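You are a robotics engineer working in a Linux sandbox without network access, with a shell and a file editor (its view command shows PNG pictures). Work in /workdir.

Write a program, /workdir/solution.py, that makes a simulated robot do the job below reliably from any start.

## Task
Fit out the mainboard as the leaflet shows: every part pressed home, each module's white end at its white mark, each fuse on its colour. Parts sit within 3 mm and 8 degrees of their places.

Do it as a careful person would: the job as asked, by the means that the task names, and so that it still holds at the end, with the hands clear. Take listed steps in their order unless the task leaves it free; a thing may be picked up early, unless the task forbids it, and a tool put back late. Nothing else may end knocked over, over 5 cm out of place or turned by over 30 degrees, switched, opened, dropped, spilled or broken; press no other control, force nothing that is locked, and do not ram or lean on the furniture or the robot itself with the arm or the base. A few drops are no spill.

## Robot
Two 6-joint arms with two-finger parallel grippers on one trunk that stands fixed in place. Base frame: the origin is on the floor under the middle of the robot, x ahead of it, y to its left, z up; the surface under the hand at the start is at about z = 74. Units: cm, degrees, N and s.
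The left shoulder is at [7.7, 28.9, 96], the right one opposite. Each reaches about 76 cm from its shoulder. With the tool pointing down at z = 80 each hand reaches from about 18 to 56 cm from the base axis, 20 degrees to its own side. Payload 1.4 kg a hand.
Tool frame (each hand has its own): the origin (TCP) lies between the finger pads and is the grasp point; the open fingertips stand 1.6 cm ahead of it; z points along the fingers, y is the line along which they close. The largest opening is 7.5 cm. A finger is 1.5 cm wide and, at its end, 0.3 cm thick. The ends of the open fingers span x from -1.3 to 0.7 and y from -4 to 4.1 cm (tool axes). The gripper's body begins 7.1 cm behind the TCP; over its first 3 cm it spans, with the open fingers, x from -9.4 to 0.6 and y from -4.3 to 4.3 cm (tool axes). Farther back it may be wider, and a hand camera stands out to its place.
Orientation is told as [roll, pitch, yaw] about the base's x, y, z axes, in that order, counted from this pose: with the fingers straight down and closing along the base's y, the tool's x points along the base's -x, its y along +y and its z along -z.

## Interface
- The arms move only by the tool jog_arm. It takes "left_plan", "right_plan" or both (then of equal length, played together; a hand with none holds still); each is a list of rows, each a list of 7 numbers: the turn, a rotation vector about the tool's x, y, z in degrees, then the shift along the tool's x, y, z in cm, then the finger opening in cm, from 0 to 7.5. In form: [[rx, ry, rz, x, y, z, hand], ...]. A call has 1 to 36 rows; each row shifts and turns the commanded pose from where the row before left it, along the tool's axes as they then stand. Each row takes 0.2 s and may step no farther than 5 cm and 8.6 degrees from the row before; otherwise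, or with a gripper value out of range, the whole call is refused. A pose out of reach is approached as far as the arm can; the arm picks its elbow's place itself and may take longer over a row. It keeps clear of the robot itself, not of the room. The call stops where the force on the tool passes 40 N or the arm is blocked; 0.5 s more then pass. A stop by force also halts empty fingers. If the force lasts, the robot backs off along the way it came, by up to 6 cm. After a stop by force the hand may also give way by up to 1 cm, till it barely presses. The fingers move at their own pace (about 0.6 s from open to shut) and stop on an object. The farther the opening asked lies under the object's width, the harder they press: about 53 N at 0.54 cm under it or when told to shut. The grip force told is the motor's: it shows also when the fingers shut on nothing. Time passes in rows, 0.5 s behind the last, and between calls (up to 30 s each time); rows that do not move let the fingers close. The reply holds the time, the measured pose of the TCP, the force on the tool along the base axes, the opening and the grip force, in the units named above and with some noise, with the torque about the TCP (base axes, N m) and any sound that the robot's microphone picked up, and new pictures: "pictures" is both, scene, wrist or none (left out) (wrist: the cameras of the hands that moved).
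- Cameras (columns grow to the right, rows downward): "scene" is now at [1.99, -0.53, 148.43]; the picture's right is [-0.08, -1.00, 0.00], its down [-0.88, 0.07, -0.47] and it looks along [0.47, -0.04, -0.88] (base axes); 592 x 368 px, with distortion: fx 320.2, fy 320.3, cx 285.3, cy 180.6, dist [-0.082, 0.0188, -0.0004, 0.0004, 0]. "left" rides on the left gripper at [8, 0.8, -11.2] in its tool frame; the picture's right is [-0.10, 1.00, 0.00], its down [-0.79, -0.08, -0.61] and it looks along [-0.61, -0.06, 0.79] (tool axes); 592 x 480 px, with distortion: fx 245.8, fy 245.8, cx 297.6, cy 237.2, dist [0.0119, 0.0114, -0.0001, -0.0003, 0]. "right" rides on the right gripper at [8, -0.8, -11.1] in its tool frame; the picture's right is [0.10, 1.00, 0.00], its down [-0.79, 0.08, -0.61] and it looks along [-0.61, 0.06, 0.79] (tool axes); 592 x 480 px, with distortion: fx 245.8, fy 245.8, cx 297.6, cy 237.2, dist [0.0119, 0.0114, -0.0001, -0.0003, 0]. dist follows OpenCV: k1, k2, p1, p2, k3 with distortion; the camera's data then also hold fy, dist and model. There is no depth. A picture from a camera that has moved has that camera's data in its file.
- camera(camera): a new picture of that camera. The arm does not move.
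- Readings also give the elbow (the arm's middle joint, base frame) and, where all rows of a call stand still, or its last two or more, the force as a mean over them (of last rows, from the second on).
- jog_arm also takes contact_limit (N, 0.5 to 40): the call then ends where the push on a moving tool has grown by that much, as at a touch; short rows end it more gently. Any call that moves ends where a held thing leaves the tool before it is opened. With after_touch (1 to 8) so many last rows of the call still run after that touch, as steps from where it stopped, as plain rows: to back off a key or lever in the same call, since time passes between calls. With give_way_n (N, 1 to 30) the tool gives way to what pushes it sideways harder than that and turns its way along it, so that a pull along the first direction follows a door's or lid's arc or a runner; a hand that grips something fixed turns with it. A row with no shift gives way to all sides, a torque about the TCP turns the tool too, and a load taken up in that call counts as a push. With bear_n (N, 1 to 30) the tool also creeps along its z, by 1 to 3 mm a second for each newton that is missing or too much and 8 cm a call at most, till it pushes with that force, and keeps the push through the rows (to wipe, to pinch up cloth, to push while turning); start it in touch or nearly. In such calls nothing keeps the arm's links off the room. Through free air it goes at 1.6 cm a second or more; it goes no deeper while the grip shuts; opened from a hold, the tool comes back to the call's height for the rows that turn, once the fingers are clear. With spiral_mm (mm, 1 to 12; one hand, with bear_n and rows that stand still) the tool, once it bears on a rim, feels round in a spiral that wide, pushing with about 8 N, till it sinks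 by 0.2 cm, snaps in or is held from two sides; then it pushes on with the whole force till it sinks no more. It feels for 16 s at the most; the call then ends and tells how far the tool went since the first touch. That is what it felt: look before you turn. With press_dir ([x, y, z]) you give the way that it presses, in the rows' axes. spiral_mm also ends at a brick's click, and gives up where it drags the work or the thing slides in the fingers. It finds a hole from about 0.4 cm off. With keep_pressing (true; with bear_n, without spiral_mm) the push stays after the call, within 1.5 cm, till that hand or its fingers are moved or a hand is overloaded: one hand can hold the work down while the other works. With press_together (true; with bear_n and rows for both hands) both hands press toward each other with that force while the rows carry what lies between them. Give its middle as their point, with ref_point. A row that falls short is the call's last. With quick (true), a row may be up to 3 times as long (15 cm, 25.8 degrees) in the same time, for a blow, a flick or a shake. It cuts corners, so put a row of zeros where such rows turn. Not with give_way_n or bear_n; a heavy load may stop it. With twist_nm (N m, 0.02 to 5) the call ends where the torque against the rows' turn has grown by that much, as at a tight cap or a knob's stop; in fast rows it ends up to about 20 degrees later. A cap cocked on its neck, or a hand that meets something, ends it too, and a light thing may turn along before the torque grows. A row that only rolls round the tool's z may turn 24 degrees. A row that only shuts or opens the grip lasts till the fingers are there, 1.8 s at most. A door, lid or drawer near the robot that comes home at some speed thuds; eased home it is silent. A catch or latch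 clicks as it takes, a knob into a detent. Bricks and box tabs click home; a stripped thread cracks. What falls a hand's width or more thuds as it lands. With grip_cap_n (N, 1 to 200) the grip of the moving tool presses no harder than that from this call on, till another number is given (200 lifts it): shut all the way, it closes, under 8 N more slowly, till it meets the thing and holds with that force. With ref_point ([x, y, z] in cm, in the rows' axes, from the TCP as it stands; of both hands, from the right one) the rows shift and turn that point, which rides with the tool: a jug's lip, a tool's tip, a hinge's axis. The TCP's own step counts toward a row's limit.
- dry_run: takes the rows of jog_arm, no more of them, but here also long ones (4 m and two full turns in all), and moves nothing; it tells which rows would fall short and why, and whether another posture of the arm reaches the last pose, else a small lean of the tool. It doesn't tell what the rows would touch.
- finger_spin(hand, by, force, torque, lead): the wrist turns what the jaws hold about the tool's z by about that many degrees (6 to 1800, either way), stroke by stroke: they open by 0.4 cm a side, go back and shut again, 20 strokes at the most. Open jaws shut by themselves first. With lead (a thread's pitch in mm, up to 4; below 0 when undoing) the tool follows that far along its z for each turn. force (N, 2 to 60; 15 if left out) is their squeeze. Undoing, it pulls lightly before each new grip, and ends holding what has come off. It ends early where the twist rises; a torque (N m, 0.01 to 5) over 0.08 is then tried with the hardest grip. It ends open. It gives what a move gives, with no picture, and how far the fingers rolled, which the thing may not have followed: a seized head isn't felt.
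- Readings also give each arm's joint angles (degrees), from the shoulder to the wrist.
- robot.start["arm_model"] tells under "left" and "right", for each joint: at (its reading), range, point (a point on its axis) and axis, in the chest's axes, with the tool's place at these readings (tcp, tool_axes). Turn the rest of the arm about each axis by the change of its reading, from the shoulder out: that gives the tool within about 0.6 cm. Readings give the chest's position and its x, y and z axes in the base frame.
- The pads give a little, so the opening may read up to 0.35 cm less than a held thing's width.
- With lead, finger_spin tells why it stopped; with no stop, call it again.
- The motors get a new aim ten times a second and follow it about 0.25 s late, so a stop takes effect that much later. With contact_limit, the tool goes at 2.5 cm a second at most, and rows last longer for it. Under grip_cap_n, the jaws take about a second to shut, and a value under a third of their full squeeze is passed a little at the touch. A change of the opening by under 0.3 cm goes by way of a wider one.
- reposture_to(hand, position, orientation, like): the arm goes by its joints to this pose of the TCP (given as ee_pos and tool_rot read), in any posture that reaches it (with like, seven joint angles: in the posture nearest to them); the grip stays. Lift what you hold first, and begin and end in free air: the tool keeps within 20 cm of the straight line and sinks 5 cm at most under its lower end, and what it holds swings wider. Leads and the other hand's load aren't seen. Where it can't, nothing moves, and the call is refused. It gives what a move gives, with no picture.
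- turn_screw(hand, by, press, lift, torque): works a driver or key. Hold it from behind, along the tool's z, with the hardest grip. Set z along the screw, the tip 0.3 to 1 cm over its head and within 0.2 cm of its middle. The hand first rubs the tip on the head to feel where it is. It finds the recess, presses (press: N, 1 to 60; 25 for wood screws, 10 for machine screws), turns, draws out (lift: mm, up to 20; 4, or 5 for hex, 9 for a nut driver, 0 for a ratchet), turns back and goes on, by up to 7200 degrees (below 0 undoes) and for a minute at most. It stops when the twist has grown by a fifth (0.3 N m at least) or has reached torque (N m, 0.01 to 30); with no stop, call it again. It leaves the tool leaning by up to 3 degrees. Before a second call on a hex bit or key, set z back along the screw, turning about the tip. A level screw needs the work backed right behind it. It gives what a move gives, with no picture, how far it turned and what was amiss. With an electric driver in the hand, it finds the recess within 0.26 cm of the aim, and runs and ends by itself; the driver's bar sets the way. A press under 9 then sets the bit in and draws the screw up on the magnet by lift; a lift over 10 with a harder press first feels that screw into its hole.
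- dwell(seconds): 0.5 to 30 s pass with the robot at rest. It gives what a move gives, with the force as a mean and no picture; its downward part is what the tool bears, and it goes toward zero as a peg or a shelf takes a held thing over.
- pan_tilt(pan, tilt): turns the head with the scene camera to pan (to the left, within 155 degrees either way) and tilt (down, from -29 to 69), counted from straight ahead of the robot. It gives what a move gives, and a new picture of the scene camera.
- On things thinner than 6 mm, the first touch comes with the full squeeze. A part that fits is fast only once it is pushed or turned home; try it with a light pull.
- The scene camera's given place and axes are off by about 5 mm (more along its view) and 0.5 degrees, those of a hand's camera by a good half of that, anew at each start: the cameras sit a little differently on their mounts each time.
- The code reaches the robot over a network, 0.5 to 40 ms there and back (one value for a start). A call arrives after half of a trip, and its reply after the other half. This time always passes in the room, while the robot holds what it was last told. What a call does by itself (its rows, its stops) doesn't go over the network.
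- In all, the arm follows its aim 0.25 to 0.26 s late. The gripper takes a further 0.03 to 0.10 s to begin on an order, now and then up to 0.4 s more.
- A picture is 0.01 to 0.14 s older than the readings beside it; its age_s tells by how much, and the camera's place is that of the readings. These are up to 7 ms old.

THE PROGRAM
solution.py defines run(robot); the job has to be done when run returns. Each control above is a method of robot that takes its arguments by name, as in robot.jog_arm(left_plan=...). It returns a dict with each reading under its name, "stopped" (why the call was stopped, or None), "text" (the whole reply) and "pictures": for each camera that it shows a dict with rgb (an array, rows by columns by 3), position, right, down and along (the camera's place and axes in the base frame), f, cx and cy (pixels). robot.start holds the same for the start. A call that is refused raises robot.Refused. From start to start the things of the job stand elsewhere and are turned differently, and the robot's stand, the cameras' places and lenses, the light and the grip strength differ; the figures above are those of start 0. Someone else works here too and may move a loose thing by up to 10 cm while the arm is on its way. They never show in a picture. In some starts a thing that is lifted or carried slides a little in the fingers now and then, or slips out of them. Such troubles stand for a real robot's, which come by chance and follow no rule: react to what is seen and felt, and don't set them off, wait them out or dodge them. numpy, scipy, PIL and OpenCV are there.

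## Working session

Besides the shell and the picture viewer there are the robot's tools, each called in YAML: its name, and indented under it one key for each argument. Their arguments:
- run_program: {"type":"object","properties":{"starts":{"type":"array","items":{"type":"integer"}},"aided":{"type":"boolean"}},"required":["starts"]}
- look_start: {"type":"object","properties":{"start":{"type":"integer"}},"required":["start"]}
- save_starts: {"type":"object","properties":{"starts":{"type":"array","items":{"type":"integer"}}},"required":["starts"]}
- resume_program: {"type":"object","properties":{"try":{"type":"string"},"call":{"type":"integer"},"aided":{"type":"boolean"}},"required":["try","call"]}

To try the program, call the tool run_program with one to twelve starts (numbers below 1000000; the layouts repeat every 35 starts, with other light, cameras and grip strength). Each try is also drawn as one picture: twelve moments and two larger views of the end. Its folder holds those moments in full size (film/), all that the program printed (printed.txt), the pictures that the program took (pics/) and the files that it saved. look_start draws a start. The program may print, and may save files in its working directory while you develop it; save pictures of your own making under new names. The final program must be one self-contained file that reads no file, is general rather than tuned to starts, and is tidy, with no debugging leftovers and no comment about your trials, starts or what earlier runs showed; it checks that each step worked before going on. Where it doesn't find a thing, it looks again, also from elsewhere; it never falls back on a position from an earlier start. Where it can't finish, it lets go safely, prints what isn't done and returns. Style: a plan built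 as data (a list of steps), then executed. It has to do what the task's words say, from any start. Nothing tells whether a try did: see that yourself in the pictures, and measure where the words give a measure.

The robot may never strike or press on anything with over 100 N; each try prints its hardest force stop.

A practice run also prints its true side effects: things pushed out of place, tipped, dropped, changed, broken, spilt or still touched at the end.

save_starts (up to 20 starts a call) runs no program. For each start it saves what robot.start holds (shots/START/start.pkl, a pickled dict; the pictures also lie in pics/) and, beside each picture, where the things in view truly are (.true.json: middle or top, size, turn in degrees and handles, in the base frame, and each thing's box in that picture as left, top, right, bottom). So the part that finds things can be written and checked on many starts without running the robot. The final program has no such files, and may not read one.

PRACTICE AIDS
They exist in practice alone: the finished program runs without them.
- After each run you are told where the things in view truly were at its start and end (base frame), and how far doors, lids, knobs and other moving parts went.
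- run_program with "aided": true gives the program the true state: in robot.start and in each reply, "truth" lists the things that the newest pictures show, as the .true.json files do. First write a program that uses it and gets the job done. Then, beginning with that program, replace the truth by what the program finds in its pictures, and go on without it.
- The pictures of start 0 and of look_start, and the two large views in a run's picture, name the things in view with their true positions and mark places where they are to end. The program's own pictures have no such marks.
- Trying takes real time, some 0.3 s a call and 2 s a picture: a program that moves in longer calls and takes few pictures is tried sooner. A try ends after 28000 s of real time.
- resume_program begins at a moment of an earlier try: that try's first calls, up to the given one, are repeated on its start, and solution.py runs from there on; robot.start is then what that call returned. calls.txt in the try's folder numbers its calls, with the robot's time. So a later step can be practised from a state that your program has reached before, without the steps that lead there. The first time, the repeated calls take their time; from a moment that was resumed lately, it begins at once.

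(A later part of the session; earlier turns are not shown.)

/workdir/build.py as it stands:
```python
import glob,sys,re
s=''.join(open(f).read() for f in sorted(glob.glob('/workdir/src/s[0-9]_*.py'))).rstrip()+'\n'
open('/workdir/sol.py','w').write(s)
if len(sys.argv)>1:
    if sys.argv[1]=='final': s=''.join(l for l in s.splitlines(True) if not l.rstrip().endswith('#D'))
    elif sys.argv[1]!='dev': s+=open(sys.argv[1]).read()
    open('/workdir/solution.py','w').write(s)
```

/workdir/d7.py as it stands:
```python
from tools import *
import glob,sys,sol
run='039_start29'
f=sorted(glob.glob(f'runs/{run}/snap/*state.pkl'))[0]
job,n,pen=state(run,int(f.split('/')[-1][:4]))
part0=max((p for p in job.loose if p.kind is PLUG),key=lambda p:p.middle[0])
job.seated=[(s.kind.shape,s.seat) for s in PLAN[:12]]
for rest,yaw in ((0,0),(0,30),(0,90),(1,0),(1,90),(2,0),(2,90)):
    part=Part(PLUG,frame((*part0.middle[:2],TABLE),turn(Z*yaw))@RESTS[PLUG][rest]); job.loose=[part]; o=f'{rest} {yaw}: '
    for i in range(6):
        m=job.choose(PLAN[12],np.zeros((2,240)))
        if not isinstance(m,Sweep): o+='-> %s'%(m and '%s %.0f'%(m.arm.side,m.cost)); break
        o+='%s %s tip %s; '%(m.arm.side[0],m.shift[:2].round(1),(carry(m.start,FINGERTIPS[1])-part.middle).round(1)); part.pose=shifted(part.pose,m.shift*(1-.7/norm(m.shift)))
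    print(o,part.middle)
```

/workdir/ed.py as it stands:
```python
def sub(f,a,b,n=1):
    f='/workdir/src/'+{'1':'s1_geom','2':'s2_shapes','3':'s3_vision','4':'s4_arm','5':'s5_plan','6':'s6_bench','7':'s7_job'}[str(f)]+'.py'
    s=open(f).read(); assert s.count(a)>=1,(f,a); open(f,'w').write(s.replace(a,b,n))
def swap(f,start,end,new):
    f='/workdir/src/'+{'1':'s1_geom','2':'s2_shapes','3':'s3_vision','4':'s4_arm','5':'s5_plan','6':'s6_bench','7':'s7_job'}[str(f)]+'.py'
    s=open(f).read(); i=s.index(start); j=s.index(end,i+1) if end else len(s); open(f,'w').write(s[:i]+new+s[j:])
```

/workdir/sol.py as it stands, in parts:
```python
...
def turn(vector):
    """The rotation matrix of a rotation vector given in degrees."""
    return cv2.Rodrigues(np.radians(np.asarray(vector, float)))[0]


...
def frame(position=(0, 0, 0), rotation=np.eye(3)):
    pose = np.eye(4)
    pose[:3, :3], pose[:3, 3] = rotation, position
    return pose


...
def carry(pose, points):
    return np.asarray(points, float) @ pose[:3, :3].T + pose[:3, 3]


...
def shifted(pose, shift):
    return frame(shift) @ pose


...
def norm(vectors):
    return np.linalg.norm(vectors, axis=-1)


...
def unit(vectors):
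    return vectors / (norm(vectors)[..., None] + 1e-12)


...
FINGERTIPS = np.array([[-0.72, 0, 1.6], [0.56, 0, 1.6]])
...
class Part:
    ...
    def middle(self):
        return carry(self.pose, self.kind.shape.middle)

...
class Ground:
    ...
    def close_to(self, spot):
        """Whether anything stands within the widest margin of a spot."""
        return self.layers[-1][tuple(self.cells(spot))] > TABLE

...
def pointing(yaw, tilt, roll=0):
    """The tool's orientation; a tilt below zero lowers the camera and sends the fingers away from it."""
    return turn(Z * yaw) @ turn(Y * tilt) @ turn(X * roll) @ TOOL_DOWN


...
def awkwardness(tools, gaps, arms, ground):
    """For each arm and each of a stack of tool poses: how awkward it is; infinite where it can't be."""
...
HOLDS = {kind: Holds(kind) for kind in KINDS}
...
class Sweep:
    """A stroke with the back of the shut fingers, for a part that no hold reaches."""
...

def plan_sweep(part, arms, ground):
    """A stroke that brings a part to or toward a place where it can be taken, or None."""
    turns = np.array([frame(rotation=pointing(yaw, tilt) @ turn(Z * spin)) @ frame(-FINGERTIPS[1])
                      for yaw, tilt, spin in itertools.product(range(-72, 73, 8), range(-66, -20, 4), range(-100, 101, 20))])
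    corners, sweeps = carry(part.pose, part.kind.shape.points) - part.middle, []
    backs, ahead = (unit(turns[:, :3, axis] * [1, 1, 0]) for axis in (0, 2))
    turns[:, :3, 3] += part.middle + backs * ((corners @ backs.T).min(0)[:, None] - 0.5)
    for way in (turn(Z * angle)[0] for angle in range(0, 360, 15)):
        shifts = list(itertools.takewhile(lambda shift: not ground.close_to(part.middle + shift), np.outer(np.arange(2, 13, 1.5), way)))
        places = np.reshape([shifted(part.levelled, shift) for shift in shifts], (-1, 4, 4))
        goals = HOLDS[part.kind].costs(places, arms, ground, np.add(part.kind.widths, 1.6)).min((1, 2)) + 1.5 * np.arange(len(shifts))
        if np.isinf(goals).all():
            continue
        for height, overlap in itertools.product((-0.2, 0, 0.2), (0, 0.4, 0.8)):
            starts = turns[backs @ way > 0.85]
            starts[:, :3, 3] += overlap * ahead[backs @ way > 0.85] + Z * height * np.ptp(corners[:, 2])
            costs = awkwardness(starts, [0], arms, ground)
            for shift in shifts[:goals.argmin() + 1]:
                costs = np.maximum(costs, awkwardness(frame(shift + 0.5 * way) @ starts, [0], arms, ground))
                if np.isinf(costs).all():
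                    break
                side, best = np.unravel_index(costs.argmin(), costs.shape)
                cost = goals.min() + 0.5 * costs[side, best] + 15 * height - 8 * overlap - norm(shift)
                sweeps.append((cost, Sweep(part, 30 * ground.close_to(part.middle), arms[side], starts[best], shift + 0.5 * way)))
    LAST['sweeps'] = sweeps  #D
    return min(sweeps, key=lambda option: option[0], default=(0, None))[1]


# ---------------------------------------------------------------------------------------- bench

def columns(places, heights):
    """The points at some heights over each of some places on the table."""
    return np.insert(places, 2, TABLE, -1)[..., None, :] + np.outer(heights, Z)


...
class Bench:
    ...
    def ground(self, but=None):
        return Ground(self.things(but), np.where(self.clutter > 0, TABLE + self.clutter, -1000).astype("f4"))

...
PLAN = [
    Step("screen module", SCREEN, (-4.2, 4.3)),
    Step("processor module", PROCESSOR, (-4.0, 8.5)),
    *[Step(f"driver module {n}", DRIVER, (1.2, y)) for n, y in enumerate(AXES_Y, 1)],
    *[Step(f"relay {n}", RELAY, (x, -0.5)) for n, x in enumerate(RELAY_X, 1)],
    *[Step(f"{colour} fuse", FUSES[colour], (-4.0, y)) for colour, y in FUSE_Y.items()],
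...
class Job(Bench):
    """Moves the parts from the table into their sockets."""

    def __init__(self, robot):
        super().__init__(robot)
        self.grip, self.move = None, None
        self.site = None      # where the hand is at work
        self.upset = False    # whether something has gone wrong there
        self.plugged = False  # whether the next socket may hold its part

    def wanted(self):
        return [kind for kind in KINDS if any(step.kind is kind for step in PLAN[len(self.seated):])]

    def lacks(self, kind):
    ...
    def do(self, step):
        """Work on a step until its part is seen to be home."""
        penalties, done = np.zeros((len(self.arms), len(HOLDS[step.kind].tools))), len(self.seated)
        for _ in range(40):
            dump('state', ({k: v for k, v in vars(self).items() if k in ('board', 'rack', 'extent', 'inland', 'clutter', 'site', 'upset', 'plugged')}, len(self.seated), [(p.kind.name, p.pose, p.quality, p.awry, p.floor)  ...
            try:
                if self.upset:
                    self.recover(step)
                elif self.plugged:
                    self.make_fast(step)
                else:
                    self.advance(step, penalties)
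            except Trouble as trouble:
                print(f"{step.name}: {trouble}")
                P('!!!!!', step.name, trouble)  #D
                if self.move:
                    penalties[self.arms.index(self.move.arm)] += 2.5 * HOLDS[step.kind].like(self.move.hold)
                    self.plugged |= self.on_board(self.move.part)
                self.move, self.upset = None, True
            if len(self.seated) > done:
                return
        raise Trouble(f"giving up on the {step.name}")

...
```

run_program:
  starts: [29,64]

```text
start 29: the program ran to its end; ended at 3290 s after 1551 calls; force stops 0; side effects: none; picture: runs/041_start29/film.png
truly, at the start (base frame, cm): processor module middle [62.5, 24.6, 74.7], turned 161.0 degrees; screen module middle [70.6, 18.7, 74.7], turned -32.0 degrees; driver module middle [43.0, 15.1, 75.1], turned 50.0 degrees; driver module middle [47.2, 23.3, 75.1], turned -73.0 degrees; driver module middle [51.2, 14.9, 75.1], turned 40.0 degrees; driver module middle [52.2, 24.7, 75.1], turned -10.0 degrees; driver module middle [61.7, 16.8, 75.1], turned -31.0 degrees; blue relay middle [42.7, -7.2, 75.1], turned 36.0 degrees; blue relay middle [46.9, 8.2, 75.1], turned 103.0 degrees; red fuse middle [36.2, -1.5, 74.2], turned 151.0 degrees; blue fuse middle [53.2, -14.7, 74.2], turned -169.0 degrees; yellow fuse middle [41.4, -0.2, 74.6], turned -93.0 degrees; terminal plug middle [58.8, -17.9, 75.0], turned -179.0 degrees; terminal plug middle [47.8, -7.2, 75.0], turned -92.0 degrees; terminal plug middle [52.4, 18.9, 75.0], turned -82.0 degrees; terminal plug middle [44.6, -15.8, 75.0], turned -140.0 degrees
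truly, at the end (base frame, cm): processor module middle [62.5, 24.6, 74.7], turned 161.0 degrees; screen module middle [70.6, 18.7, 74.7], turned -32.0 degrees; driver module middle [43.0, 15.1, 75.1], turned 50.0 degrees; driver module middle [47.2, 23.3, 75.1], turned -73.0 degrees; driver module middle [51.2, 14.9, 75.1], turned 40.0 degrees; driver module middle [52.2, 24.7, 75.1], turned -10.0 degrees; driver module middle [61.7, 16.8, 75.1], turned -31.0 degrees; blue relay middle [42.7, -7.2, 75.1], turned 36.0 degrees; blue relay middle [46.9, 8.2, 75.1], turned 103.0 degrees; red fuse middle [36.2, -1.5, 74.2], turned 151.0 degrees; blue fuse middle [53.2, -14.7, 74.2], turned -169.0 degrees; yellow fuse middle [41.4, -0.2, 74.6], turned -93.0 degrees; terminal plug middle [63.5, -3.4, 76.6], turned -90.0 degrees; terminal plug middle [63.5, 4.5, 76.6], turned -90.0 degrees; terminal plug middle [63.4, 0.6, 76.8], turned -90.0 degrees; terminal plug middle [63.5, 8.5, 76.7], turned -90.0 degrees
terminal plug 1: the left hand fell short
terminal plug 1: the left hand fell short
terminal plug 5: the terminal plug is not in its socket
terminal plug 5: the terminal plug is not in its socket
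terminal plug 5: the terminal plug is not in its socket
terminal plug 5: the terminal plug is no longer where it was
terminal plug 5: the terminal plug is not in its socket
terminal plug 5: the terminal plug is not in its socket
terminal plug 5: the terminal plug is not in its socket
terminal plug 5: the terminal plug is not in its socket
terminal plug 5: the terminal plug is not in its socket
terminal plug 5: the terminal plug is not in its socket
terminal plug 5: the terminal plug is not in its socket
terminal plug 5: the terminal plug is not in its socket
terminal plug 5: the terminal plug is not in its socket
giving up on the terminal plug 5
Not done: terminal plug 5

start 64: the program ran to its end; ended at 2406 s after 1432 calls; force stops 0; side effects: none; picture: runs/041_start64/film.png
truly, at the start (base frame, cm): processor module middle [62.5, 24.6, 74.7], turned 161.0 degrees; screen module middle [70.6, 18.7, 74.7], turned -32.0 degrees; driver module middle [43.0, 15.0, 75.1], turned 50.0 degrees; driver module middle [47.2, 23.3, 75.1], turned -73.0 degrees; driver module middle [51.2, 14.9, 75.1], turned 40.0 degrees; driver module middle [52.2, 24.7, 75.1], turned -10.0 degrees; driver module middle [61.7, 16.7, 75.1], turned -31.0 degrees; blue relay middle [42.7, -7.2, 75.1], turned 36.0 degrees; blue relay middle [46.9, 8.1, 75.1], turned 103.0 degrees; red fuse middle [36.2, -1.5, 74.2], turned 151.0 degrees; blue fuse middle [53.2, -14.7, 74.2], turned -170.0 degrees; yellow fuse middle [41.4, -0.2, 74.6], turned -93.0 degrees; terminal plug middle [58.8, -17.9, 75.0], turned -179.0 degrees; terminal plug middle [47.8, -7.2, 75.0], turned -92.0 degrees; terminal plug middle [52.4, 18.9, 75.0], turned -82.0 degrees; terminal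 plug middle [44.6, -15.9, 75.0], turned -140.0 degrees
truly, at the end (base frame, cm): processor module middle [62.5, 24.6, 74.7], turned 161.0 degrees; screen module middle [70.6, 18.7, 74.7], turned -32.0 degrees; driver module middle [43.0, 15.0, 75.1], turned 50.0 degrees; driver module middle [47.2, 23.3, 75.1], turned -73.0 degrees; driver module middle [51.2, 14.9, 75.1], turned 40.0 degrees; driver module middle [52.2, 24.7, 75.1], turned -10.0 degrees; driver module middle [61.7, 16.7, 75.1], turned -31.0 degrees; blue relay middle [42.7, -7.2, 75.1], turned 36.0 degrees; blue relay middle [46.9, 8.1, 75.1], turned 103.0 degrees; red fuse middle [36.2, -1.5, 74.2], turned 151.0 degrees; blue fuse middle [53.2, -14.7, 74.2], turned -170.0 degrees; yellow fuse middle [41.4, -0.2, 74.6], turned -93.0 degrees; terminal plug middle [63.5, -3.5, 76.6], turned 90.0 degrees; terminal plug middle [63.5, 0.5, 76.6], turned -89.0 degrees; terminal plug middle [63.5, 8.5, 76.6], turned -90.0 degrees; terminal plug middle [63.5, 4.5, 76.6], turned 90.0 degrees
giving up on the terminal plug 5
Not done: terminal plug 5
```

```bash
cd /workdir && python3 build.py final && for s in 29 64; do echo == $s; grep "=====\|sweep\|!!!!!" runs/041_start$s/out.txt | cut -c1-170 | head -32; done
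```

```text
== 29
[51] ===== sweep left [73.55  1.   75.02] [-5.   -8.66  0.  ] [0.17 1.6  0.  ]
[56]   sweep from [ 0.02 -0.14  0.36 -0.18 -0.15  0.11]
[60] !!!!! terminal plug 1 the left hand fell short
[80] ===== sweep left [73.42 -0.25 75.03] [-5.   -8.66  0.  ] [0.95 1.65 0.41]
[85]   sweep from [ 0.1  -0.07  0.39  0.12 -0.22  0.15]
[89] !!!!! terminal plug 1 the left hand fell short
[115] ===== sweep right [72.83 -3.81 75.  ] [  0. -13.   0.] [-0.38  1.71 -0.41]
[120]   sweep from [ 0.    0.07  0.44 -0.1  -0.32  0.  ]
[123]   sweep to [-0.09  0.48 -0.68  0.75  0.58  0.64]
[145] ===== sweep right [72.87 -4.23 75.02] [  0.  -11.5   0. ] [-0.37  1.69 -0.41]
[150]   sweep from [-0.09 -0.03  0.31  0.04  0.08 -0.17]
[153]   sweep to [-0.19  0.68 -0.77  0.42 -0.12  0.79]
[177] ===== sweep right [72.96 -4.64 75.02] [-1.81 -6.76  0.  ] [-0.03  1.78 -0.41]
[182]   sweep from [-0.04  0.07  0.29 -0.11  0.03  0.14]
[185]   sweep to [-0.02  0.49 -0.62  0.59 -0.36  0.2 ]
[203] ===== sweep right [73.16 -4.69 75.  ] [  0. -13.   0.] [-0.36  1.67 -0.41]
[208]   sweep from [ 0.05 -0.01  0.85  0.   -0.05  0.02]
[212]   sweep to [-0.19  0.52 -0.71  0.59  0.27  0.82]
[234] ===== sweep right [73.3  -5.25 75.03] [  0. -13.   0.] [ 0.01  1.83 -0.41]
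[239]   sweep from [ 0.05 -0.01  0.35  0.06  0.08  0.33]
[242]   sweep to [-0.26  0.64 -0.68  0.58  0.05  0.5 ]
[262] ===== sweep right [74.01 -6.29 75.  ] [ -2.98 -11.11   0.  ] [0.23 2.1  0.41]
[267]   sweep from [ 0.03  0.16  0.46  0.19 -0.45  0.04]
[269]   sweep to [-0.42  0.05 -1.41 -0.16  1.31 -0.26]
[289] ===== sweep right [74.16 -6.72 75.02] [ -6.5  -11.26   0.  ] [0.01 1.52 0.  ]
[294]   sweep from [ 0.15  0.2   1.08  0.37 -0.92  0.14]
[297]   sweep to [-0.3   0.06 -0.68 -0.13  0.43 -0.11]
[317] ===== sweep right [74.1  -7.12 75.01] [ -3.36 -12.56   0.  ] [-0.04  1.8  -0.41]
[322]   sweep from [-0.14  0.1   0.03 -0.11  0.21  0.31]
[325]   sweep to [-0.    0.26 -0.73  0.34  0.29  0.11]
[345] ===== sweep right [74.25 -7.48 75.02] [ -3.36 -12.56   0.  ] [-0.04  1.8  -0.41]
[350]   sweep from [-0.24  0.03  0.04 -0.28  0.46 -0.17]
== 64
[49] ===== sweep left [73.6   1.04 74.99] [-5.   -8.66  0.  ] [0.57 1.6  0.4 ]
[54]   sweep from [ 0.06  0.09  0.32 -0.03 -0.25  0.03]
[57]   sweep to [-0.03  0.05 -0.42  0.14  0.24 -0.02]
[80] ===== sweep left [73.5  -0.96 75.01] [-4.25 -7.36  0.  ] [0.56 1.72 0.41]
[86]   sweep from [ 0.05  0.05  0.24 -0.04 -0.18  0.07]
[89]   sweep to [ 0.23  0.38 -0.16 -0.48  0.12 -0.03]
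[115] ===== sweep right [73.75 -2.24 75.01] [ -2.98 -11.11   0.  ] [-0.26  1.68  0.  ]
[121]   sweep from [ 0.12  0.13  1.11  0.33 -0.8  -0.  ]
[124]   sweep to [-0.16  0.18 -1.04 -0.22  0.59 -0.14]
[147] ===== sweep right [73.75 -2.68 74.99] [ -2.98 -11.11   0.  ] [0.1  1.84 0.41]
[153]   sweep from [ 0.15  0.14  1.24  0.31 -0.71  0.24]
[157]   sweep to [-0.19  0.17 -1.24 -0.21  1.14 -0.39]
[178] ===== sweep right [73.73 -2.58 75.02] [ -2.98 -11.11   0.  ] [-0.26  1.68  0.  ]
[184]   sweep from [ 0.22  0.06  1.29  0.28 -1.08 -0.02]
[187]   sweep to [-0.22  0.3  -1.06  0.05  0.82 -0.25]
[207] ===== sweep right [73.7  -2.52 74.99] [ -2.98 -11.11   0.  ] [-0.26  1.67  0.  ]
[213]   sweep from [-0.04 -0.02  0.77  0.1  -0.11  0.03]
[215]   sweep to [-0.08  0.19 -1.05 -0.07  0.34  0.14]
[233] ===== sweep right [73.62 -2.52 75.01] [ -2.98 -11.11   0.  ] [0.1  1.84 0.41]
[239]   sweep from [-0.05 -0.14  0.2  -0.01 -0.04  0.07]
[243]   sweep to [-0.13  0.04 -0.88 -0.27  0.95 -0.17]
[262] ===== sweep right [74.07 -3.3  75.  ] [ -2.98 -11.11   0.  ] [-0.45  1.66  0.41]
[268]   sweep from [-0.07  0.08  0.2  -0.05  0.28  0.35]
[271]   sweep to [-0.33  0.17 -0.9  -0.05  1.02 -0.44]
[292] ===== sweep right [74.05 -3.4  75.01] [ -2.98 -11.11   0.  ] [-0.44  1.66  0.41]
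[297]   sweep from [-0.06 -0.02  0.34  0.    0.1   0.17]
[301]   sweep to [-0.22  0.2  -1.01 -0.02  0.93 -0.18]
[322] ===== sweep right [73.98 -3.19 75.01] [ -2.98 -11.11   0.  ] [-0.44  1.66  0.41]
[328]   sweep from [ 0.27  0.1   1.37  0.38 -0.83 -0.07]
[332]   sweep to [-0.46  0.27 -1.39 -0.16  1.08  0.3 ]
[350] ===== sweep right [74.05 -3.3  75.02] [ -2.98 -11.11   0.  ] [-0.44  1.66  0.41]
[356]   sweep from [-0.03  0.01  0.29 -0.19  0.05 -0.03]
```

```bash
cd /workdir && grep "=====\|!!!!!" runs/041_start29/out.txt | cut -c1-130 | sed -n 14,42p; awk '$1>=52 && $1<=61' runs/041_start29/log.txt | cut -c1-220; python3 - <<'E'
import cv2,numpy as np
ims=[]
for s,ns in ((29,(53,56,85,117,120,123)),(64,(51,54,57,86,89,121))):
    row=[]
    for n in ns:
        import glob
        f=[g for k in (n,n+1,n-1) for g in glob.glob(f'/workdir/runs/041_start{s}/pics/{k:03d}_*.png')][0]
        im=cv2.imread(f)[::-1,::-1][130:370,170:420].copy(); cv2.putText(im,f[-16:],(2,14),0,.45,(0,255,255),1); row.append(im)
    ims.append(np.hstack(row))
cv2.imwrite('/workdir/v/a.png',np.vstack(ims))
E
```

```text
[371] ===== sweep right [74.42 -7.68 75.01] [ -3.36 -12.56   0.  ] [-0.03  1.77 -0.41]
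[397] ===== sweep right [74.6  -8.09 75.04] [ -2.98 -11.11   0.  ] [0.27 1.94 0.  ]
[421] ===== sweep right [74.95 -8.82 75.01] [-2.59 -9.66  0.  ] [ 0.28  1.9  -0.41]
[446] ===== terminal plug 1 left axis 1 tilt -42.58 [ 45.26 -16.75  75.02] 0.86 (0.8, 0, 0) cost 3.11 stop None
[481] ===== terminal plug 2 left axis 1 tilt -47.43 [48.73 -7.96 75.02] 0.76 (0.8, 0, 0) cost 3.60 stop None
[522] ===== terminal plug 3 left axis 1 tilt -48.24 [53.74 18.4  74.98] 0.82 (0.8, 0, 0) cost 5.07 stop None
[552] ===== terminal plug 4 right axis 0 tilt -24.35 [ 59.3  -19.28  75.02] 0.79 (0.8, 0, 0) cost 6.58 stop [ 40.25 -24.75]
[569] ===== terminal plug 4 right axis 1 tilt -42.00 [ 39.9 -24.7  75. ] 1.00 (0.8, 0, 0) cost 3.37 stop None
[604] ===== sweep right [75.38 -9.56 75.03] [-2.59 -9.66  0.  ] [ 0.34  1.69 -0.41]
[665] !!!!! terminal plug 5 the terminal plug is not in its socket
[742] !!!!! terminal plug 5 the terminal plug is not in its socket
[814] !!!!! terminal plug 5 the terminal plug is not in its socket
[853] ===== terminal plug 5 left axis 1 tilt -24.00 [55.78 30.16 74.62] 0.63 (0.8, 0, 0) cost 7.88 stop [ 41.02 -15.39]
[855] !!!!! terminal plug 5 the terminal plug is no longer where it was
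[926] !!!!! terminal plug 5 the terminal plug is not in its socket
[999] !!!!! terminal plug 5 the terminal plug is not in its socket
[1069] !!!!! terminal plug 5 the terminal plug is not in its socket
[1142] !!!!! terminal plug 5 the terminal plug is not in its socket
[1210] !!!!! terminal plug 5 the terminal plug is not in its socket
[1282] !!!!! terminal plug 5 the terminal plug is not in its socket
[1354] !!!!! terminal plug 5 the terminal plug is not in its socket
[1426] !!!!! terminal plug 5 the terminal plug is not in its socket
[1492] !!!!! terminal plug 5 the terminal plug is not in its socket
52 l 29 [   4.51  -27.11 -156.95   -6.71  -16.23   20.34] g0.00 {} -> [72.48, 4.53, 78.61] [-50.7, -5.7, 86.8] F [0.7, 0.0, 0.5] g 0.0 36.5 None t 197.7 19.6s []
53 dwell {'seconds': 1.5} t 199.7 1.6s
54 camera {'camera': 'left'} t None 0.9s
55 l 6 [ 0.4  -0.5   0.19  0.24  1.45  1.37] g0.00 {} -> [72.61, 4.56, 76.48] [-50.9, -6.1, 87.2] F [9.9, -4.1, -3.2] g 0.0 36.2 None t 202.1 1.6s []
56 l 4 [0.24 0.06 0.13 0.18 0.82 0.68] g0.00 {} -> [72.65, 4.36, 75.47] [-51.3, -6.0, 87.2] F [-6.9, 2.4, 2.1] g 0.0 36.7 None t 203.4 0.9s []
57 dwell {'seconds': 1.5} t 205.4 1.3s
58 camera {'camera': 'left'} t None 0.8s
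59 l 27 [ 0.06 -0.29  0.56  8.69  2.22 -3.86] g0.00 {} -> [68.77, -1.93, 74.93] [-51.7, -8.3, 89.5] F [-1.3, 5.3, 1.3] g 0.0 36.5 None t 211.4 5.2s []
60 reposture_to {'hand': 'left', 'position': [68.77, -1.93, 74.93], 'orientation': [-51.7, -8.3, 89.5], 'like': [30.2, 84.0, 0.0, 38.0, 11.9, 117.8, 103.7]} t 212.2 1.0s
61 l 5 [-0.   -0.   -0.   -0.59 -3.11 -2.45] g0.00 {} -> [68.76, -1.53, 78.41] [-51.7, -8.5, 89.9] F [1.1, -0.4, -0.4] g 0.0 37.2 None t 213.7 0.9s []
```

View /workdir/v/a.png

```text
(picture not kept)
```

```bash
cd /workdir && python3 - <<'E'
import cv2,numpy as np,glob
ims=[]
for s in (29,64):
    fs=sorted(glob.glob(f'/workdir/runs/041_start{s}/snap/*.png'))[:7]
    ims.append(np.hstack([cv2.resize(cv2.imread(f),(220,220)) for f in fs]))
cv2.imwrite('/workdir/v/a.png',np.vstack(ims))
E
awk '$1>=50 && $1<=60' runs/041_start64/log.txt | cut -c1-200; grep -v "seed" runs/041_start64/out.txt | awk -F'[][]' '$2>=49 && $2<=60' | cut -c1-170
```

```text
50 l 12 [ 38.74 -12.02  -4.52  17.18 -13.01  18.64] g0.00 {} -> [72.77, 4.5, 78.92] [-50.8, -5.6, 87.2] F [-1.8, 0.5, 0.4] g 0.0 38.4 None t 179.2 17.6s []
51 dwell {'seconds': 1.5} t 181.2 1.5s
52 camera {'camera': 'left'} t None 1.0s
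53 l 5 [ 0.25 -0.28  0.43  0.09  1.22  1.12] g0.00 {} -> [72.9, 4.42, 77.64] [-51.6, -5.8, 87.1] F [-1.2, 0.1, 0.9] g 0.0 39.0 None t 183.3 1.4s []
54 l 5 [-0.56 -0.23  0.22  0.02  1.25  0.97] g0.00 {} -> [72.95, 4.66, 76.08] [-51.3, -6.1, 87.2] F [9.4, -3.9, -2.4] g 0.0 38.8 None t 184.8 1.0s []
55 dwell {'seconds': 1.5} t 186.8 1.1s
56 camera {'camera': 'left'} t None 0.9s
57 l 27 [-0.04 -0.26  0.4   8.87  2.22 -3.98] g0.00 {} -> [68.01, -3.97, 75.38] [-51.0, -6.7, 87.1] F [-1.8, 0.3, 0.7] g 0.0 38.2 None t 192.9 4.1s []
58 dwell {'seconds': 1.5} t 194.9 1.8s
59 camera {'camera': 'left'} t None 0.8s
60 l 5 [-0.31 -0.14  0.2  -0.62 -2.75 -2.32] g0.00 {} -> [67.93, -3.79, 78.52] [-50.8, -7.1, 87.2] F [6.8, -3.6, -1.3] g 0.0 38.7 None t 196.6 1.6s []
[49] racks [0.81 0.81 0.8  0.83 0.27 0.89 0.48 0.41 0.87 0.49 0.88 0.11 0.16 0.28 0.  ] [[41.7, 0.8], [41.5, 0.6], [41.8, 0.8]]
[49] ===== sweep left [73.6   1.04 74.99] [-5.   -8.66  0.  ] [0.57 1.6  0.4 ]
[52] hover 0.79 0.78 [ 0.17  0.17  0.07  0.42 -0.04  7.13] [(0.78, [1.0, 0.0, 8.0]), (0.78, [-0.0, 0.0, -180.0]), (0.68, [0.0, -0.0, 14.0])]
[54]   sweep from [ 0.06  0.09  0.32 -0.03 -0.25  0.03]
[57]   sweep to [-0.03  0.05 -0.42  0.14  0.24 -0.02]
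[60] scan 9 cover [0.55 0.74 0.99 1.  ]
```

View /workdir/v/a.png

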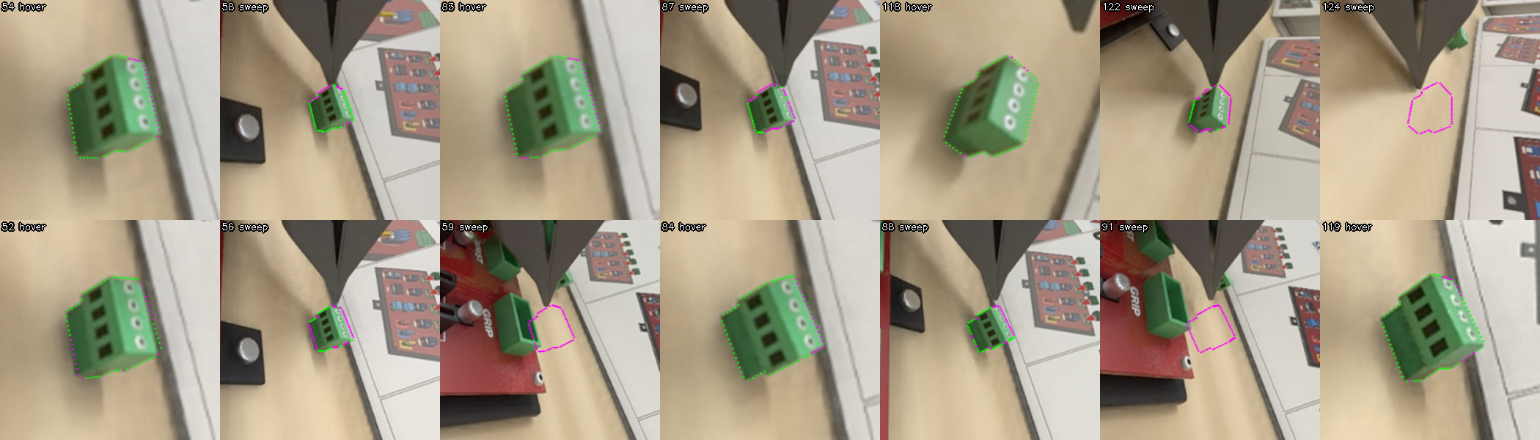

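```bash
cd /workdir && python3 - <<'E'
from ed import *
swap(5,"def plan_sweep",None,'''def plan_sweep(part, arms, ground):
    """A stroke, square to the fingers' back, that brings a part nearer to a place where it can be taken, or None."""
    shifts = np.array([(x, y, 0) for x in range(-8, 9, 2) for y in range(-16, 17, 2) if not ground.close_to(part.middle + (x, y, 0))])
    takes = HOLDS[part.kind].costs([shifted(part.levelled, shift) for shift in shifts], arms, ground, np.add(part.kind.widths, 1.6))
    corners, starts, risks = carry(part.pose, part.kind.shape.points) - part.middle, [], []
    for yaw, tilt, spin in itertools.product(range(-72, 73, 6), range(-66, -20, 3), range(-105, 106, 15)):
        rotation = pointing(yaw, tilt) @ turn(Z * spin)
        back, ahead = unit(rotation.T[::2] * [1, 1, 0])
        for height, overlap in itertools.product((-0.2, 0, 0.2), (0.4, 0.8)):
            tip = back * ((corners @ back).min() - 0.5) + overlap * ahead + Z * height * np.ptp(corners[:, 2])
            starts.append(frame(part.middle + tip, rotation) @ frame(-FINGERTIPS[1]))
            risks.append(5 * height - 3 * overlap)
    starts, risks, options = np.array(starts), np.array(risks), []
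    costs = 0.1 * awkwardness(starts, [0], arms, ground)

    def remaining(shift):
        return (0.2 * takes.min((1, 2)) + norm(shifts - shift[..., None, :])).min(-1)

    for length in np.arange(2, 13, 1.5):
        starts, risks, costs = (array[..., np.isfinite(costs).any(0)] for array in (starts.T, risks, costs))
        starts = starts.T
        ways = unit(starts[:, :3, 0] * [1, 1, 0])
        ends = starts + np.pad(ways[..., None] * (length + 0.5), ((0, 0), (0, 1), (3, 0)))
        gains = np.array([0 if ground.close_to(part.middle + way * length) else remaining(0 * way) - remaining(way * length) for way in ways])
        costs = np.where(gains > 0.5, np.maximum(costs, 0.1 * awkwardness(ends, [0], arms, ground)), np.inf)
        if np.isinf(costs).all():
            break
        side, best = np.unravel_index((costs + risks - gains).argmin(), costs.shape)
        options.append(((costs + risks - gains)[side, best], arms[side], starts[best], ways[best] * (length + 0.5)))
    LAST['sweeps'] = options  #D
    return Sweep(part, 30 * ground.close_to(part.middle), *min(options, key=lambda option: option[0])[1:]) if options else None


''')
E
python3 build.py; sed -i 's/range(6):/range(9):/' d7.py; time python3 d7.py 2>&1 | cut -c1-330
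```

```text
/workdir/sol.py:1277: RuntimeWarning: invalid value encountered in scalar subtract
  gains = np.array([0 if ground.close_to(part.middle + way * length) else remaining(0 * way) - remaining(way * length) for way in ways])
0 0: l [-1.7 -5.2] tip [0.9 1.5 0.4]; r [  0.3 -13. ] tip [ 0.7  2.  -0.4]; -> right 9 [ 72.38 -15.81  75.  ]
0 30: l [-1.7 -5.2] tip [0.9 1.5 0.4]; r [ 1.3 -9.9] tip [ 0.4  2.2 -0.4]; -> right 23 [ 73.28 -12.74  75.  ]
0 90: l [-1.2 -3.8] tip [0.8 1.2 0.4]; r [  0.8 -13. ] tip [0.6 1.6 0.4]; -> right 22 [ 73.27 -14.36  75.  ]
1 0: -> None [73.56  1.05 74.62]
1 90: -> None [73.56  1.05 74.62]
2 0: -> None [73.56  1.05 75.04]
2 90: l [1.9 5.2] tip [-0.1 -1.4  0.4]; -> None [75.19  5.57 75.04]
real	0m32.054s
user	0m29.304s
sys	0m2.680s
```

```bash
cd /workdir && python3 - <<'E'
from ed import *
swap(5,"def plan_sweep",None,'''def plan_sweep(part, arms, ground):
    """A stroke, square to the fingers' back, that brings a part nearer to a place where it can be taken, or None."""
    def remaining(shift):
        return np.inf if ground.close_to(part.middle + shift) else (0.2 * takes + norm(shifts - shift)).min()

    shifts = np.array(list(itertools.product(range(-8, 9, 2), range(-16, 17, 2), [0])))
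    takes = HOLDS[part.kind].costs([shifted(part.levelled, shift) for shift in shifts], arms, ground, np.add(part.kind.widths, 1.6))
    takes = takes.min((1, 2))
    corners, starts, risks = carry(part.pose, part.kind.shape.points) - part.middle, [], []
    for yaw, tilt, spin in itertools.product(range(-72, 73, 6), range(-66, -20, 3), range(-105, 106, 15)):
        rotation = pointing(yaw, tilt) @ turn(Z * spin)
        back, ahead = unit(rotation.T[::2] * [1, 1, 0])
        for height, overlap in itertools.product((-0.2, 0, 0.2), (0.4, 0.8)):
            tip = back * ((corners @ back).min() - 0.5) + overlap * ahead + Z * height * np.ptp(corners[:, 2])
            starts.append(frame(part.middle + tip, rotation) @ frame(-FINGERTIPS[1]))
            risks.append(5 * height - 3 * overlap)
    costs, least, sweep = 0.1 * awkwardness(np.array(starts), [0], arms, ground) + risks, np.inf, None
    for side, index in np.random.default_rng(0).permutation(np.argwhere(np.isfinite(costs)))[:600]:
        arm, start = arms[side], starts[index]
        strokes = np.outer(np.arange(2.5, 13.5, 1.5), unit(start[:3, 0] * [1, 1, 0]))
        strain = np.maximum.accumulate(awkwardness(np.array([shifted(start, stroke) for stroke in strokes]), [0], [arm], ground)[0])
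        for stroke, cost in zip(strokes, costs[side, index] + 0.1 * strain):
            if np.isinf(cost + remaining(stroke)):
                break
            if cost + remaining(stroke) < least and remaining(stroke) < (0.2 * takes + norm(shifts)).min() - 1:
                least, sweep = cost + remaining(stroke), Sweep(part, 30 * ground.close_to(part.middle), arm, start, stroke)
    return sweep


''')
sub(7,"for _ in range(40):","for _ in range(self.PATIENCE):")
sub(7,'''    """Moves the parts from the table into their sockets."""

''','''    """Moves the parts from the table into their sockets."""

    PATIENCE = 40  # how many moves, searches and checks one step may take

''')
E
python3 build.py; time python3 d7.py 2>&1 | cut -c1-330
```

```text
0 0: l [-1.7 -5.2] tip [0.9 1.5 0.4]; r [  0.2 -10. ] tip [ 0.7  2.  -0.4]; -> right 13 [ 72.3  -12.81  75.  ]
0 30: l [-1.7 -5.2] tip [0.9 1.5 0.4]; r [  0.2 -10. ] tip [ 0.3  1.9 -0.4]; -> right 13 [ 72.3  -12.81  75.  ]
0 90: l [-1.2 -3.8] tip [0.8 1.2 0.4]; r [  0.8 -13. ] tip [0.6 1.6 0.4]; -> right 22 [ 73.27 -14.36  75.  ]
1 0: -> None [73.56  1.05 74.62]
1 90: -> None [73.56  1.05 74.62]
2 0: -> None [73.56  1.05 75.04]
2 90: l [-1.2 -3.8] tip [0.8 1.2 0.4]; r [  0.8 -13. ] tip [0.6 1.5 0.4]; r [ -0.3 -10. ] tip [ 0.8  1.4 -0.4]; -> right 13 [ 72.95 -23.66  75.04]
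real	0m44.829s
user	0m38.926s
sys	0m6.097s
```

```bash
cd /workdir && cat > plugs.py <<'E'
PLAN[:] = PLAN[16:]
Job.PATIENCE = 8
_pm = plan_move
def plan_move(part, *a):
    m = _pm(part, *a)
    if m and part.middle[0] > 66: m.cost -= 100
    return m
E
python3 build.py plugs.py
```

```text
(no output)
```

run_program:
  starts: [29,64]

```text
start 29: the program ran to its end; ended at 370 s after 155 calls; force stops 0; side effects: none; picture: runs/042_start29/film.png
truly, at the start (base frame, cm): processor module middle [62.5, 24.6, 74.7], turned 161.0 degrees; screen module middle [70.6, 18.7, 74.7], turned -32.0 degrees; driver module middle [43.0, 15.1, 75.1], turned 50.0 degrees; driver module middle [47.2, 23.3, 75.1], turned -73.0 degrees; driver module middle [51.2, 14.9, 75.1], turned 40.0 degrees; driver module middle [52.2, 24.7, 75.1], turned -10.0 degrees; driver module middle [61.7, 16.8, 75.1], turned -31.0 degrees; blue relay middle [42.7, -7.2, 75.1], turned 36.0 degrees; blue relay middle [46.9, 8.2, 75.1], turned 103.0 degrees; red fuse middle [36.2, -1.5, 74.2], turned 151.0 degrees; blue fuse middle [53.2, -14.7, 74.2], turned -169.0 degrees; yellow fuse middle [41.4, -0.2, 74.6], turned -93.0 degrees; terminal plug middle [58.8, -17.9, 75.0], turned -179.0 degrees; terminal plug middle [47.8, -7.2, 75.0], turned -92.0 degrees; terminal plug middle [52.4, 18.9, 75.0], turned -82.0 degrees; terminal plug middle [44.6, -15.8, 75.0], turned -140.0 degrees
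truly, at the end (base frame, cm): processor module middle [62.5, 24.6, 74.7], turned 161.0 degrees; screen module middle [70.6, 18.7, 74.7], turned -32.0 degrees; driver module middle [43.0, 15.1, 75.1], turned 50.0 degrees; driver module middle [47.2, 23.3, 75.1], turned -73.0 degrees; driver module middle [51.2, 14.9, 75.1], turned 40.0 degrees; driver module middle [52.2, 24.7, 75.1], turned -10.0 degrees; driver module middle [61.7, 16.8, 75.1], turned -31.0 degrees; blue relay middle [42.7, -7.2, 75.1], turned 36.0 degrees; blue relay middle [46.9, 8.2, 75.1], turned 103.0 degrees; red fuse middle [36.2, -1.5, 74.2], turned 151.0 degrees; blue fuse middle [53.2, -14.7, 74.2], turned -169.0 degrees; yellow fuse middle [41.4, -0.2, 74.6], turned -93.0 degrees; terminal plug middle [58.8, -17.9, 75.0], turned -179.0 degrees; terminal plug middle [47.8, -7.2, 75.0], turned -92.0 degrees; terminal plug middle [52.4, 18.9, 75.0], turned -82.0 degrees; terminal plug middle [63.5, -7.5, 76.6], turned -90.0 degrees
The mainboard is fitted out.

start 64: the program ran to its end; ended at 487 s after 207 calls; force stops 0; side effects: none; picture: runs/042_start64/film.png
truly, at the start (base frame, cm): processor module middle [62.5, 24.6, 74.7], turned 161.0 degrees; screen module middle [70.6, 18.7, 74.7], turned -32.0 degrees; driver module middle [43.0, 15.0, 75.1], turned 50.0 degrees; driver module middle [47.2, 23.3, 75.1], turned -73.0 degrees; driver module middle [51.2, 14.9, 75.1], turned 40.0 degrees; driver module middle [52.2, 24.7, 75.1], turned -10.0 degrees; driver module middle [61.7, 16.7, 75.1], turned -31.0 degrees; blue relay middle [42.7, -7.2, 75.1], turned 36.0 degrees; blue relay middle [46.9, 8.1, 75.1], turned 103.0 degrees; red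 fuse middle [36.2, -1.5, 74.2], turned 151.0 degrees; blue fuse middle [53.2, -14.7, 74.2], turned -170.0 degrees; yellow fuse middle [41.4, -0.2, 74.6], turned -93.0 degrees; terminal plug middle [58.8, -17.9, 75.0], turned -179.0 degrees; terminal plug middle [47.8, -7.2, 75.0], turned -92.0 degrees; terminal plug middle [52.4, 18.9, 75.0], turned -82.0 degrees; terminal plug middle [44.6, -15.9, 75.0], turned -140.0 degrees
truly, at the end (base frame, cm): processor module middle [62.5, 24.6, 74.7], turned 161.0 degrees; screen module middle [70.6, 18.7, 74.7], turned -32.0 degrees; driver module middle [43.0, 15.0, 75.1], turned 50.0 degrees; driver module middle [47.2, 23.3, 75.1], turned -73.0 degrees; driver module middle [51.2, 14.9, 75.1], turned 40.0 degrees; driver module middle [52.2, 24.7, 75.1], turned -10.0 degrees; driver module middle [61.7, 16.7, 75.1], turned -31.0 degrees; blue relay middle [42.7, -7.2, 75.1], turned 36.0 degrees; blue relay middle [46.9, 8.1, 75.1], turned 103.0 degrees; red fuse middle [36.2, -1.5, 74.2], turned 151.0 degrees; blue fuse middle [53.2, -14.7, 74.2], turned -170.0 degrees; yellow fuse middle [41.4, -0.2, 74.6], turned -93.0 degrees; terminal plug middle [58.8, -17.9, 75.0], turned -179.0 degrees; terminal plug middle [47.8, -7.2, 75.0], turned -92.0 degrees; terminal plug middle [52.4, 18.9, 75.0], turned -82.0 degrees; terminal plug middle [44.6, -15.9, 75.0], turned -140.0 degrees
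The mainboard is fitted out.
```

```bash
cd /workdir && python3 build.py final && for s in 29 64; do echo == $s; grep "=====\|sweep\|!!!!!\|seated?\|PUSHED\|   call" runs/042_start$s/out.txt | cut -c1-170 | head -32; done; python3 - <<'E'
import cv2,numpy as np,glob
ims=[]
for s in (29,64):
    fs=sorted(glob.glob(f'/workdir/runs/042_start{s}/snap/*.png')); fs=fs[:6]+fs[-2:]
    ims.append(np.hstack([cv2.resize(cv2.imread(f),(190,190)) for f in fs]))
cv2.imwrite('/workdir/v/a.png',np.vstack(ims))
E
```

```text
== 29
[51] ===== sweep left [73.58  0.94 74.99] [-1.24 -3.8  -0.  ] [0.9  1.48 0.4 ]
[56]   sweep from [-0.09 -0.08  0.33 -0.34 -0.28 -0.1 ]
[59]   sweep to [ 0.11  0.11 -0.19  0.21  0.21  0.09]
[81] ===== sweep right [72.34 -2.23 75.  ] [-3.09  9.51 -0.  ] [ 1.29 -1.38  0.4 ]
[85]   sweep from [-0.04  0.06  0.33  0.18  0.02 -0.07]
[87]   sweep to [ 0.09 -0.02 -0.07 -0.16 -0.07 -0.06]
[113] ===== terminal plug 5 left axis 1 tilt -47.54 [69.97  6.66 75.  ] 0.87 (0.8, 45, 0) cost -83.53 stop [38.25 -8.25]
[129] ===== terminal plug 5 right axis 1 tilt -42.33 [ 45.28 -16.79  75.01] 0.87 (0.8, 0, 0) cost 2.98 stop None
[144]    call {} stopped in row 6 (right hand): the arm was blocked; the commanded pose is now the measured one [] F [-0.2, -0.6, 0.1]
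[145] PUSHED terminal plug try 0 sink 0.51 z 0.14
[154] seated? terminal plug [0.84 0.87 0.87] [-0.07 -0.03  0.02 -1.47  1.18 -1.87] [0.99 0.98] None
== 64
[52] ===== sweep left [73.54  1.01 74.99] [-1.7  -5.23 -0.  ] [0.9  1.48 0.4 ]
[56]   sweep from [ 0.12 -0.06  0.3   0.11  0.09  0.03]
[60]   sweep to [ 0.11  0.13  0.16  0.02 -0.46 -0.33]
[82] ===== sweep right [71.87 -3.47 75.02] [-2.08  9.78 -0.  ] [ 0.75 -1.59  0.  ]
[86]   sweep from [-0.06  0.05 -0.06 -0.08 -0.02 -0.22]
[88]   sweep to [-0.21  0.25 -0.08  0.01  0.    0.08]
[112] ===== terminal plug 5 left axis 1 tilt -53.87 [71.49  5.6  74.99] 0.88 (0.8, -15, 0) cost -70.49 stop [38.17 -8.22]
[115] ===== sweep left [71.54  5.64 75.  ] [ 0.81  5.44 -0.  ] [ 0.52 -1.89 -0.4 ]
[120]   sweep from [ 0.    0.    0.29  0.16  0.37 -0.12]
[123]   sweep to [-0.21 -0.47 -0.53  0.32 -0.21  0.1 ]
[149] ===== terminal plug 5 left axis 1 tilt -53.56 [72.62 10.04 75.  ] 0.87 (0.8, 0, 0) cost -77.77 stop [38.17 -8.22]
[170] ===== terminal plug 5 right axis 1 tilt -42.00 [38.41 -8.22 75.  ] 1.00 (0.8, 0, 0) cost 2.95 stop None
[186] PUSHED terminal plug try 0 sink 0.62 z 0.04
[195] seated? terminal plug [0.91 0.91 0.92] [-0.17  0.01  0.14 -0.01  7.08  1.07] [1.   0.98] None
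[200]    call {} stopped in row 6 (right hand): the arm was blocked (hand on something outside); the commanded pose is now the measured one [] F [-0.3, -1.0, -0.2]
[206] seated? terminal plug [0.91 0.91 0.91] [-0.1  -0.    0.05 -0.49  0.47  0.91] [1.   0.99] None
```

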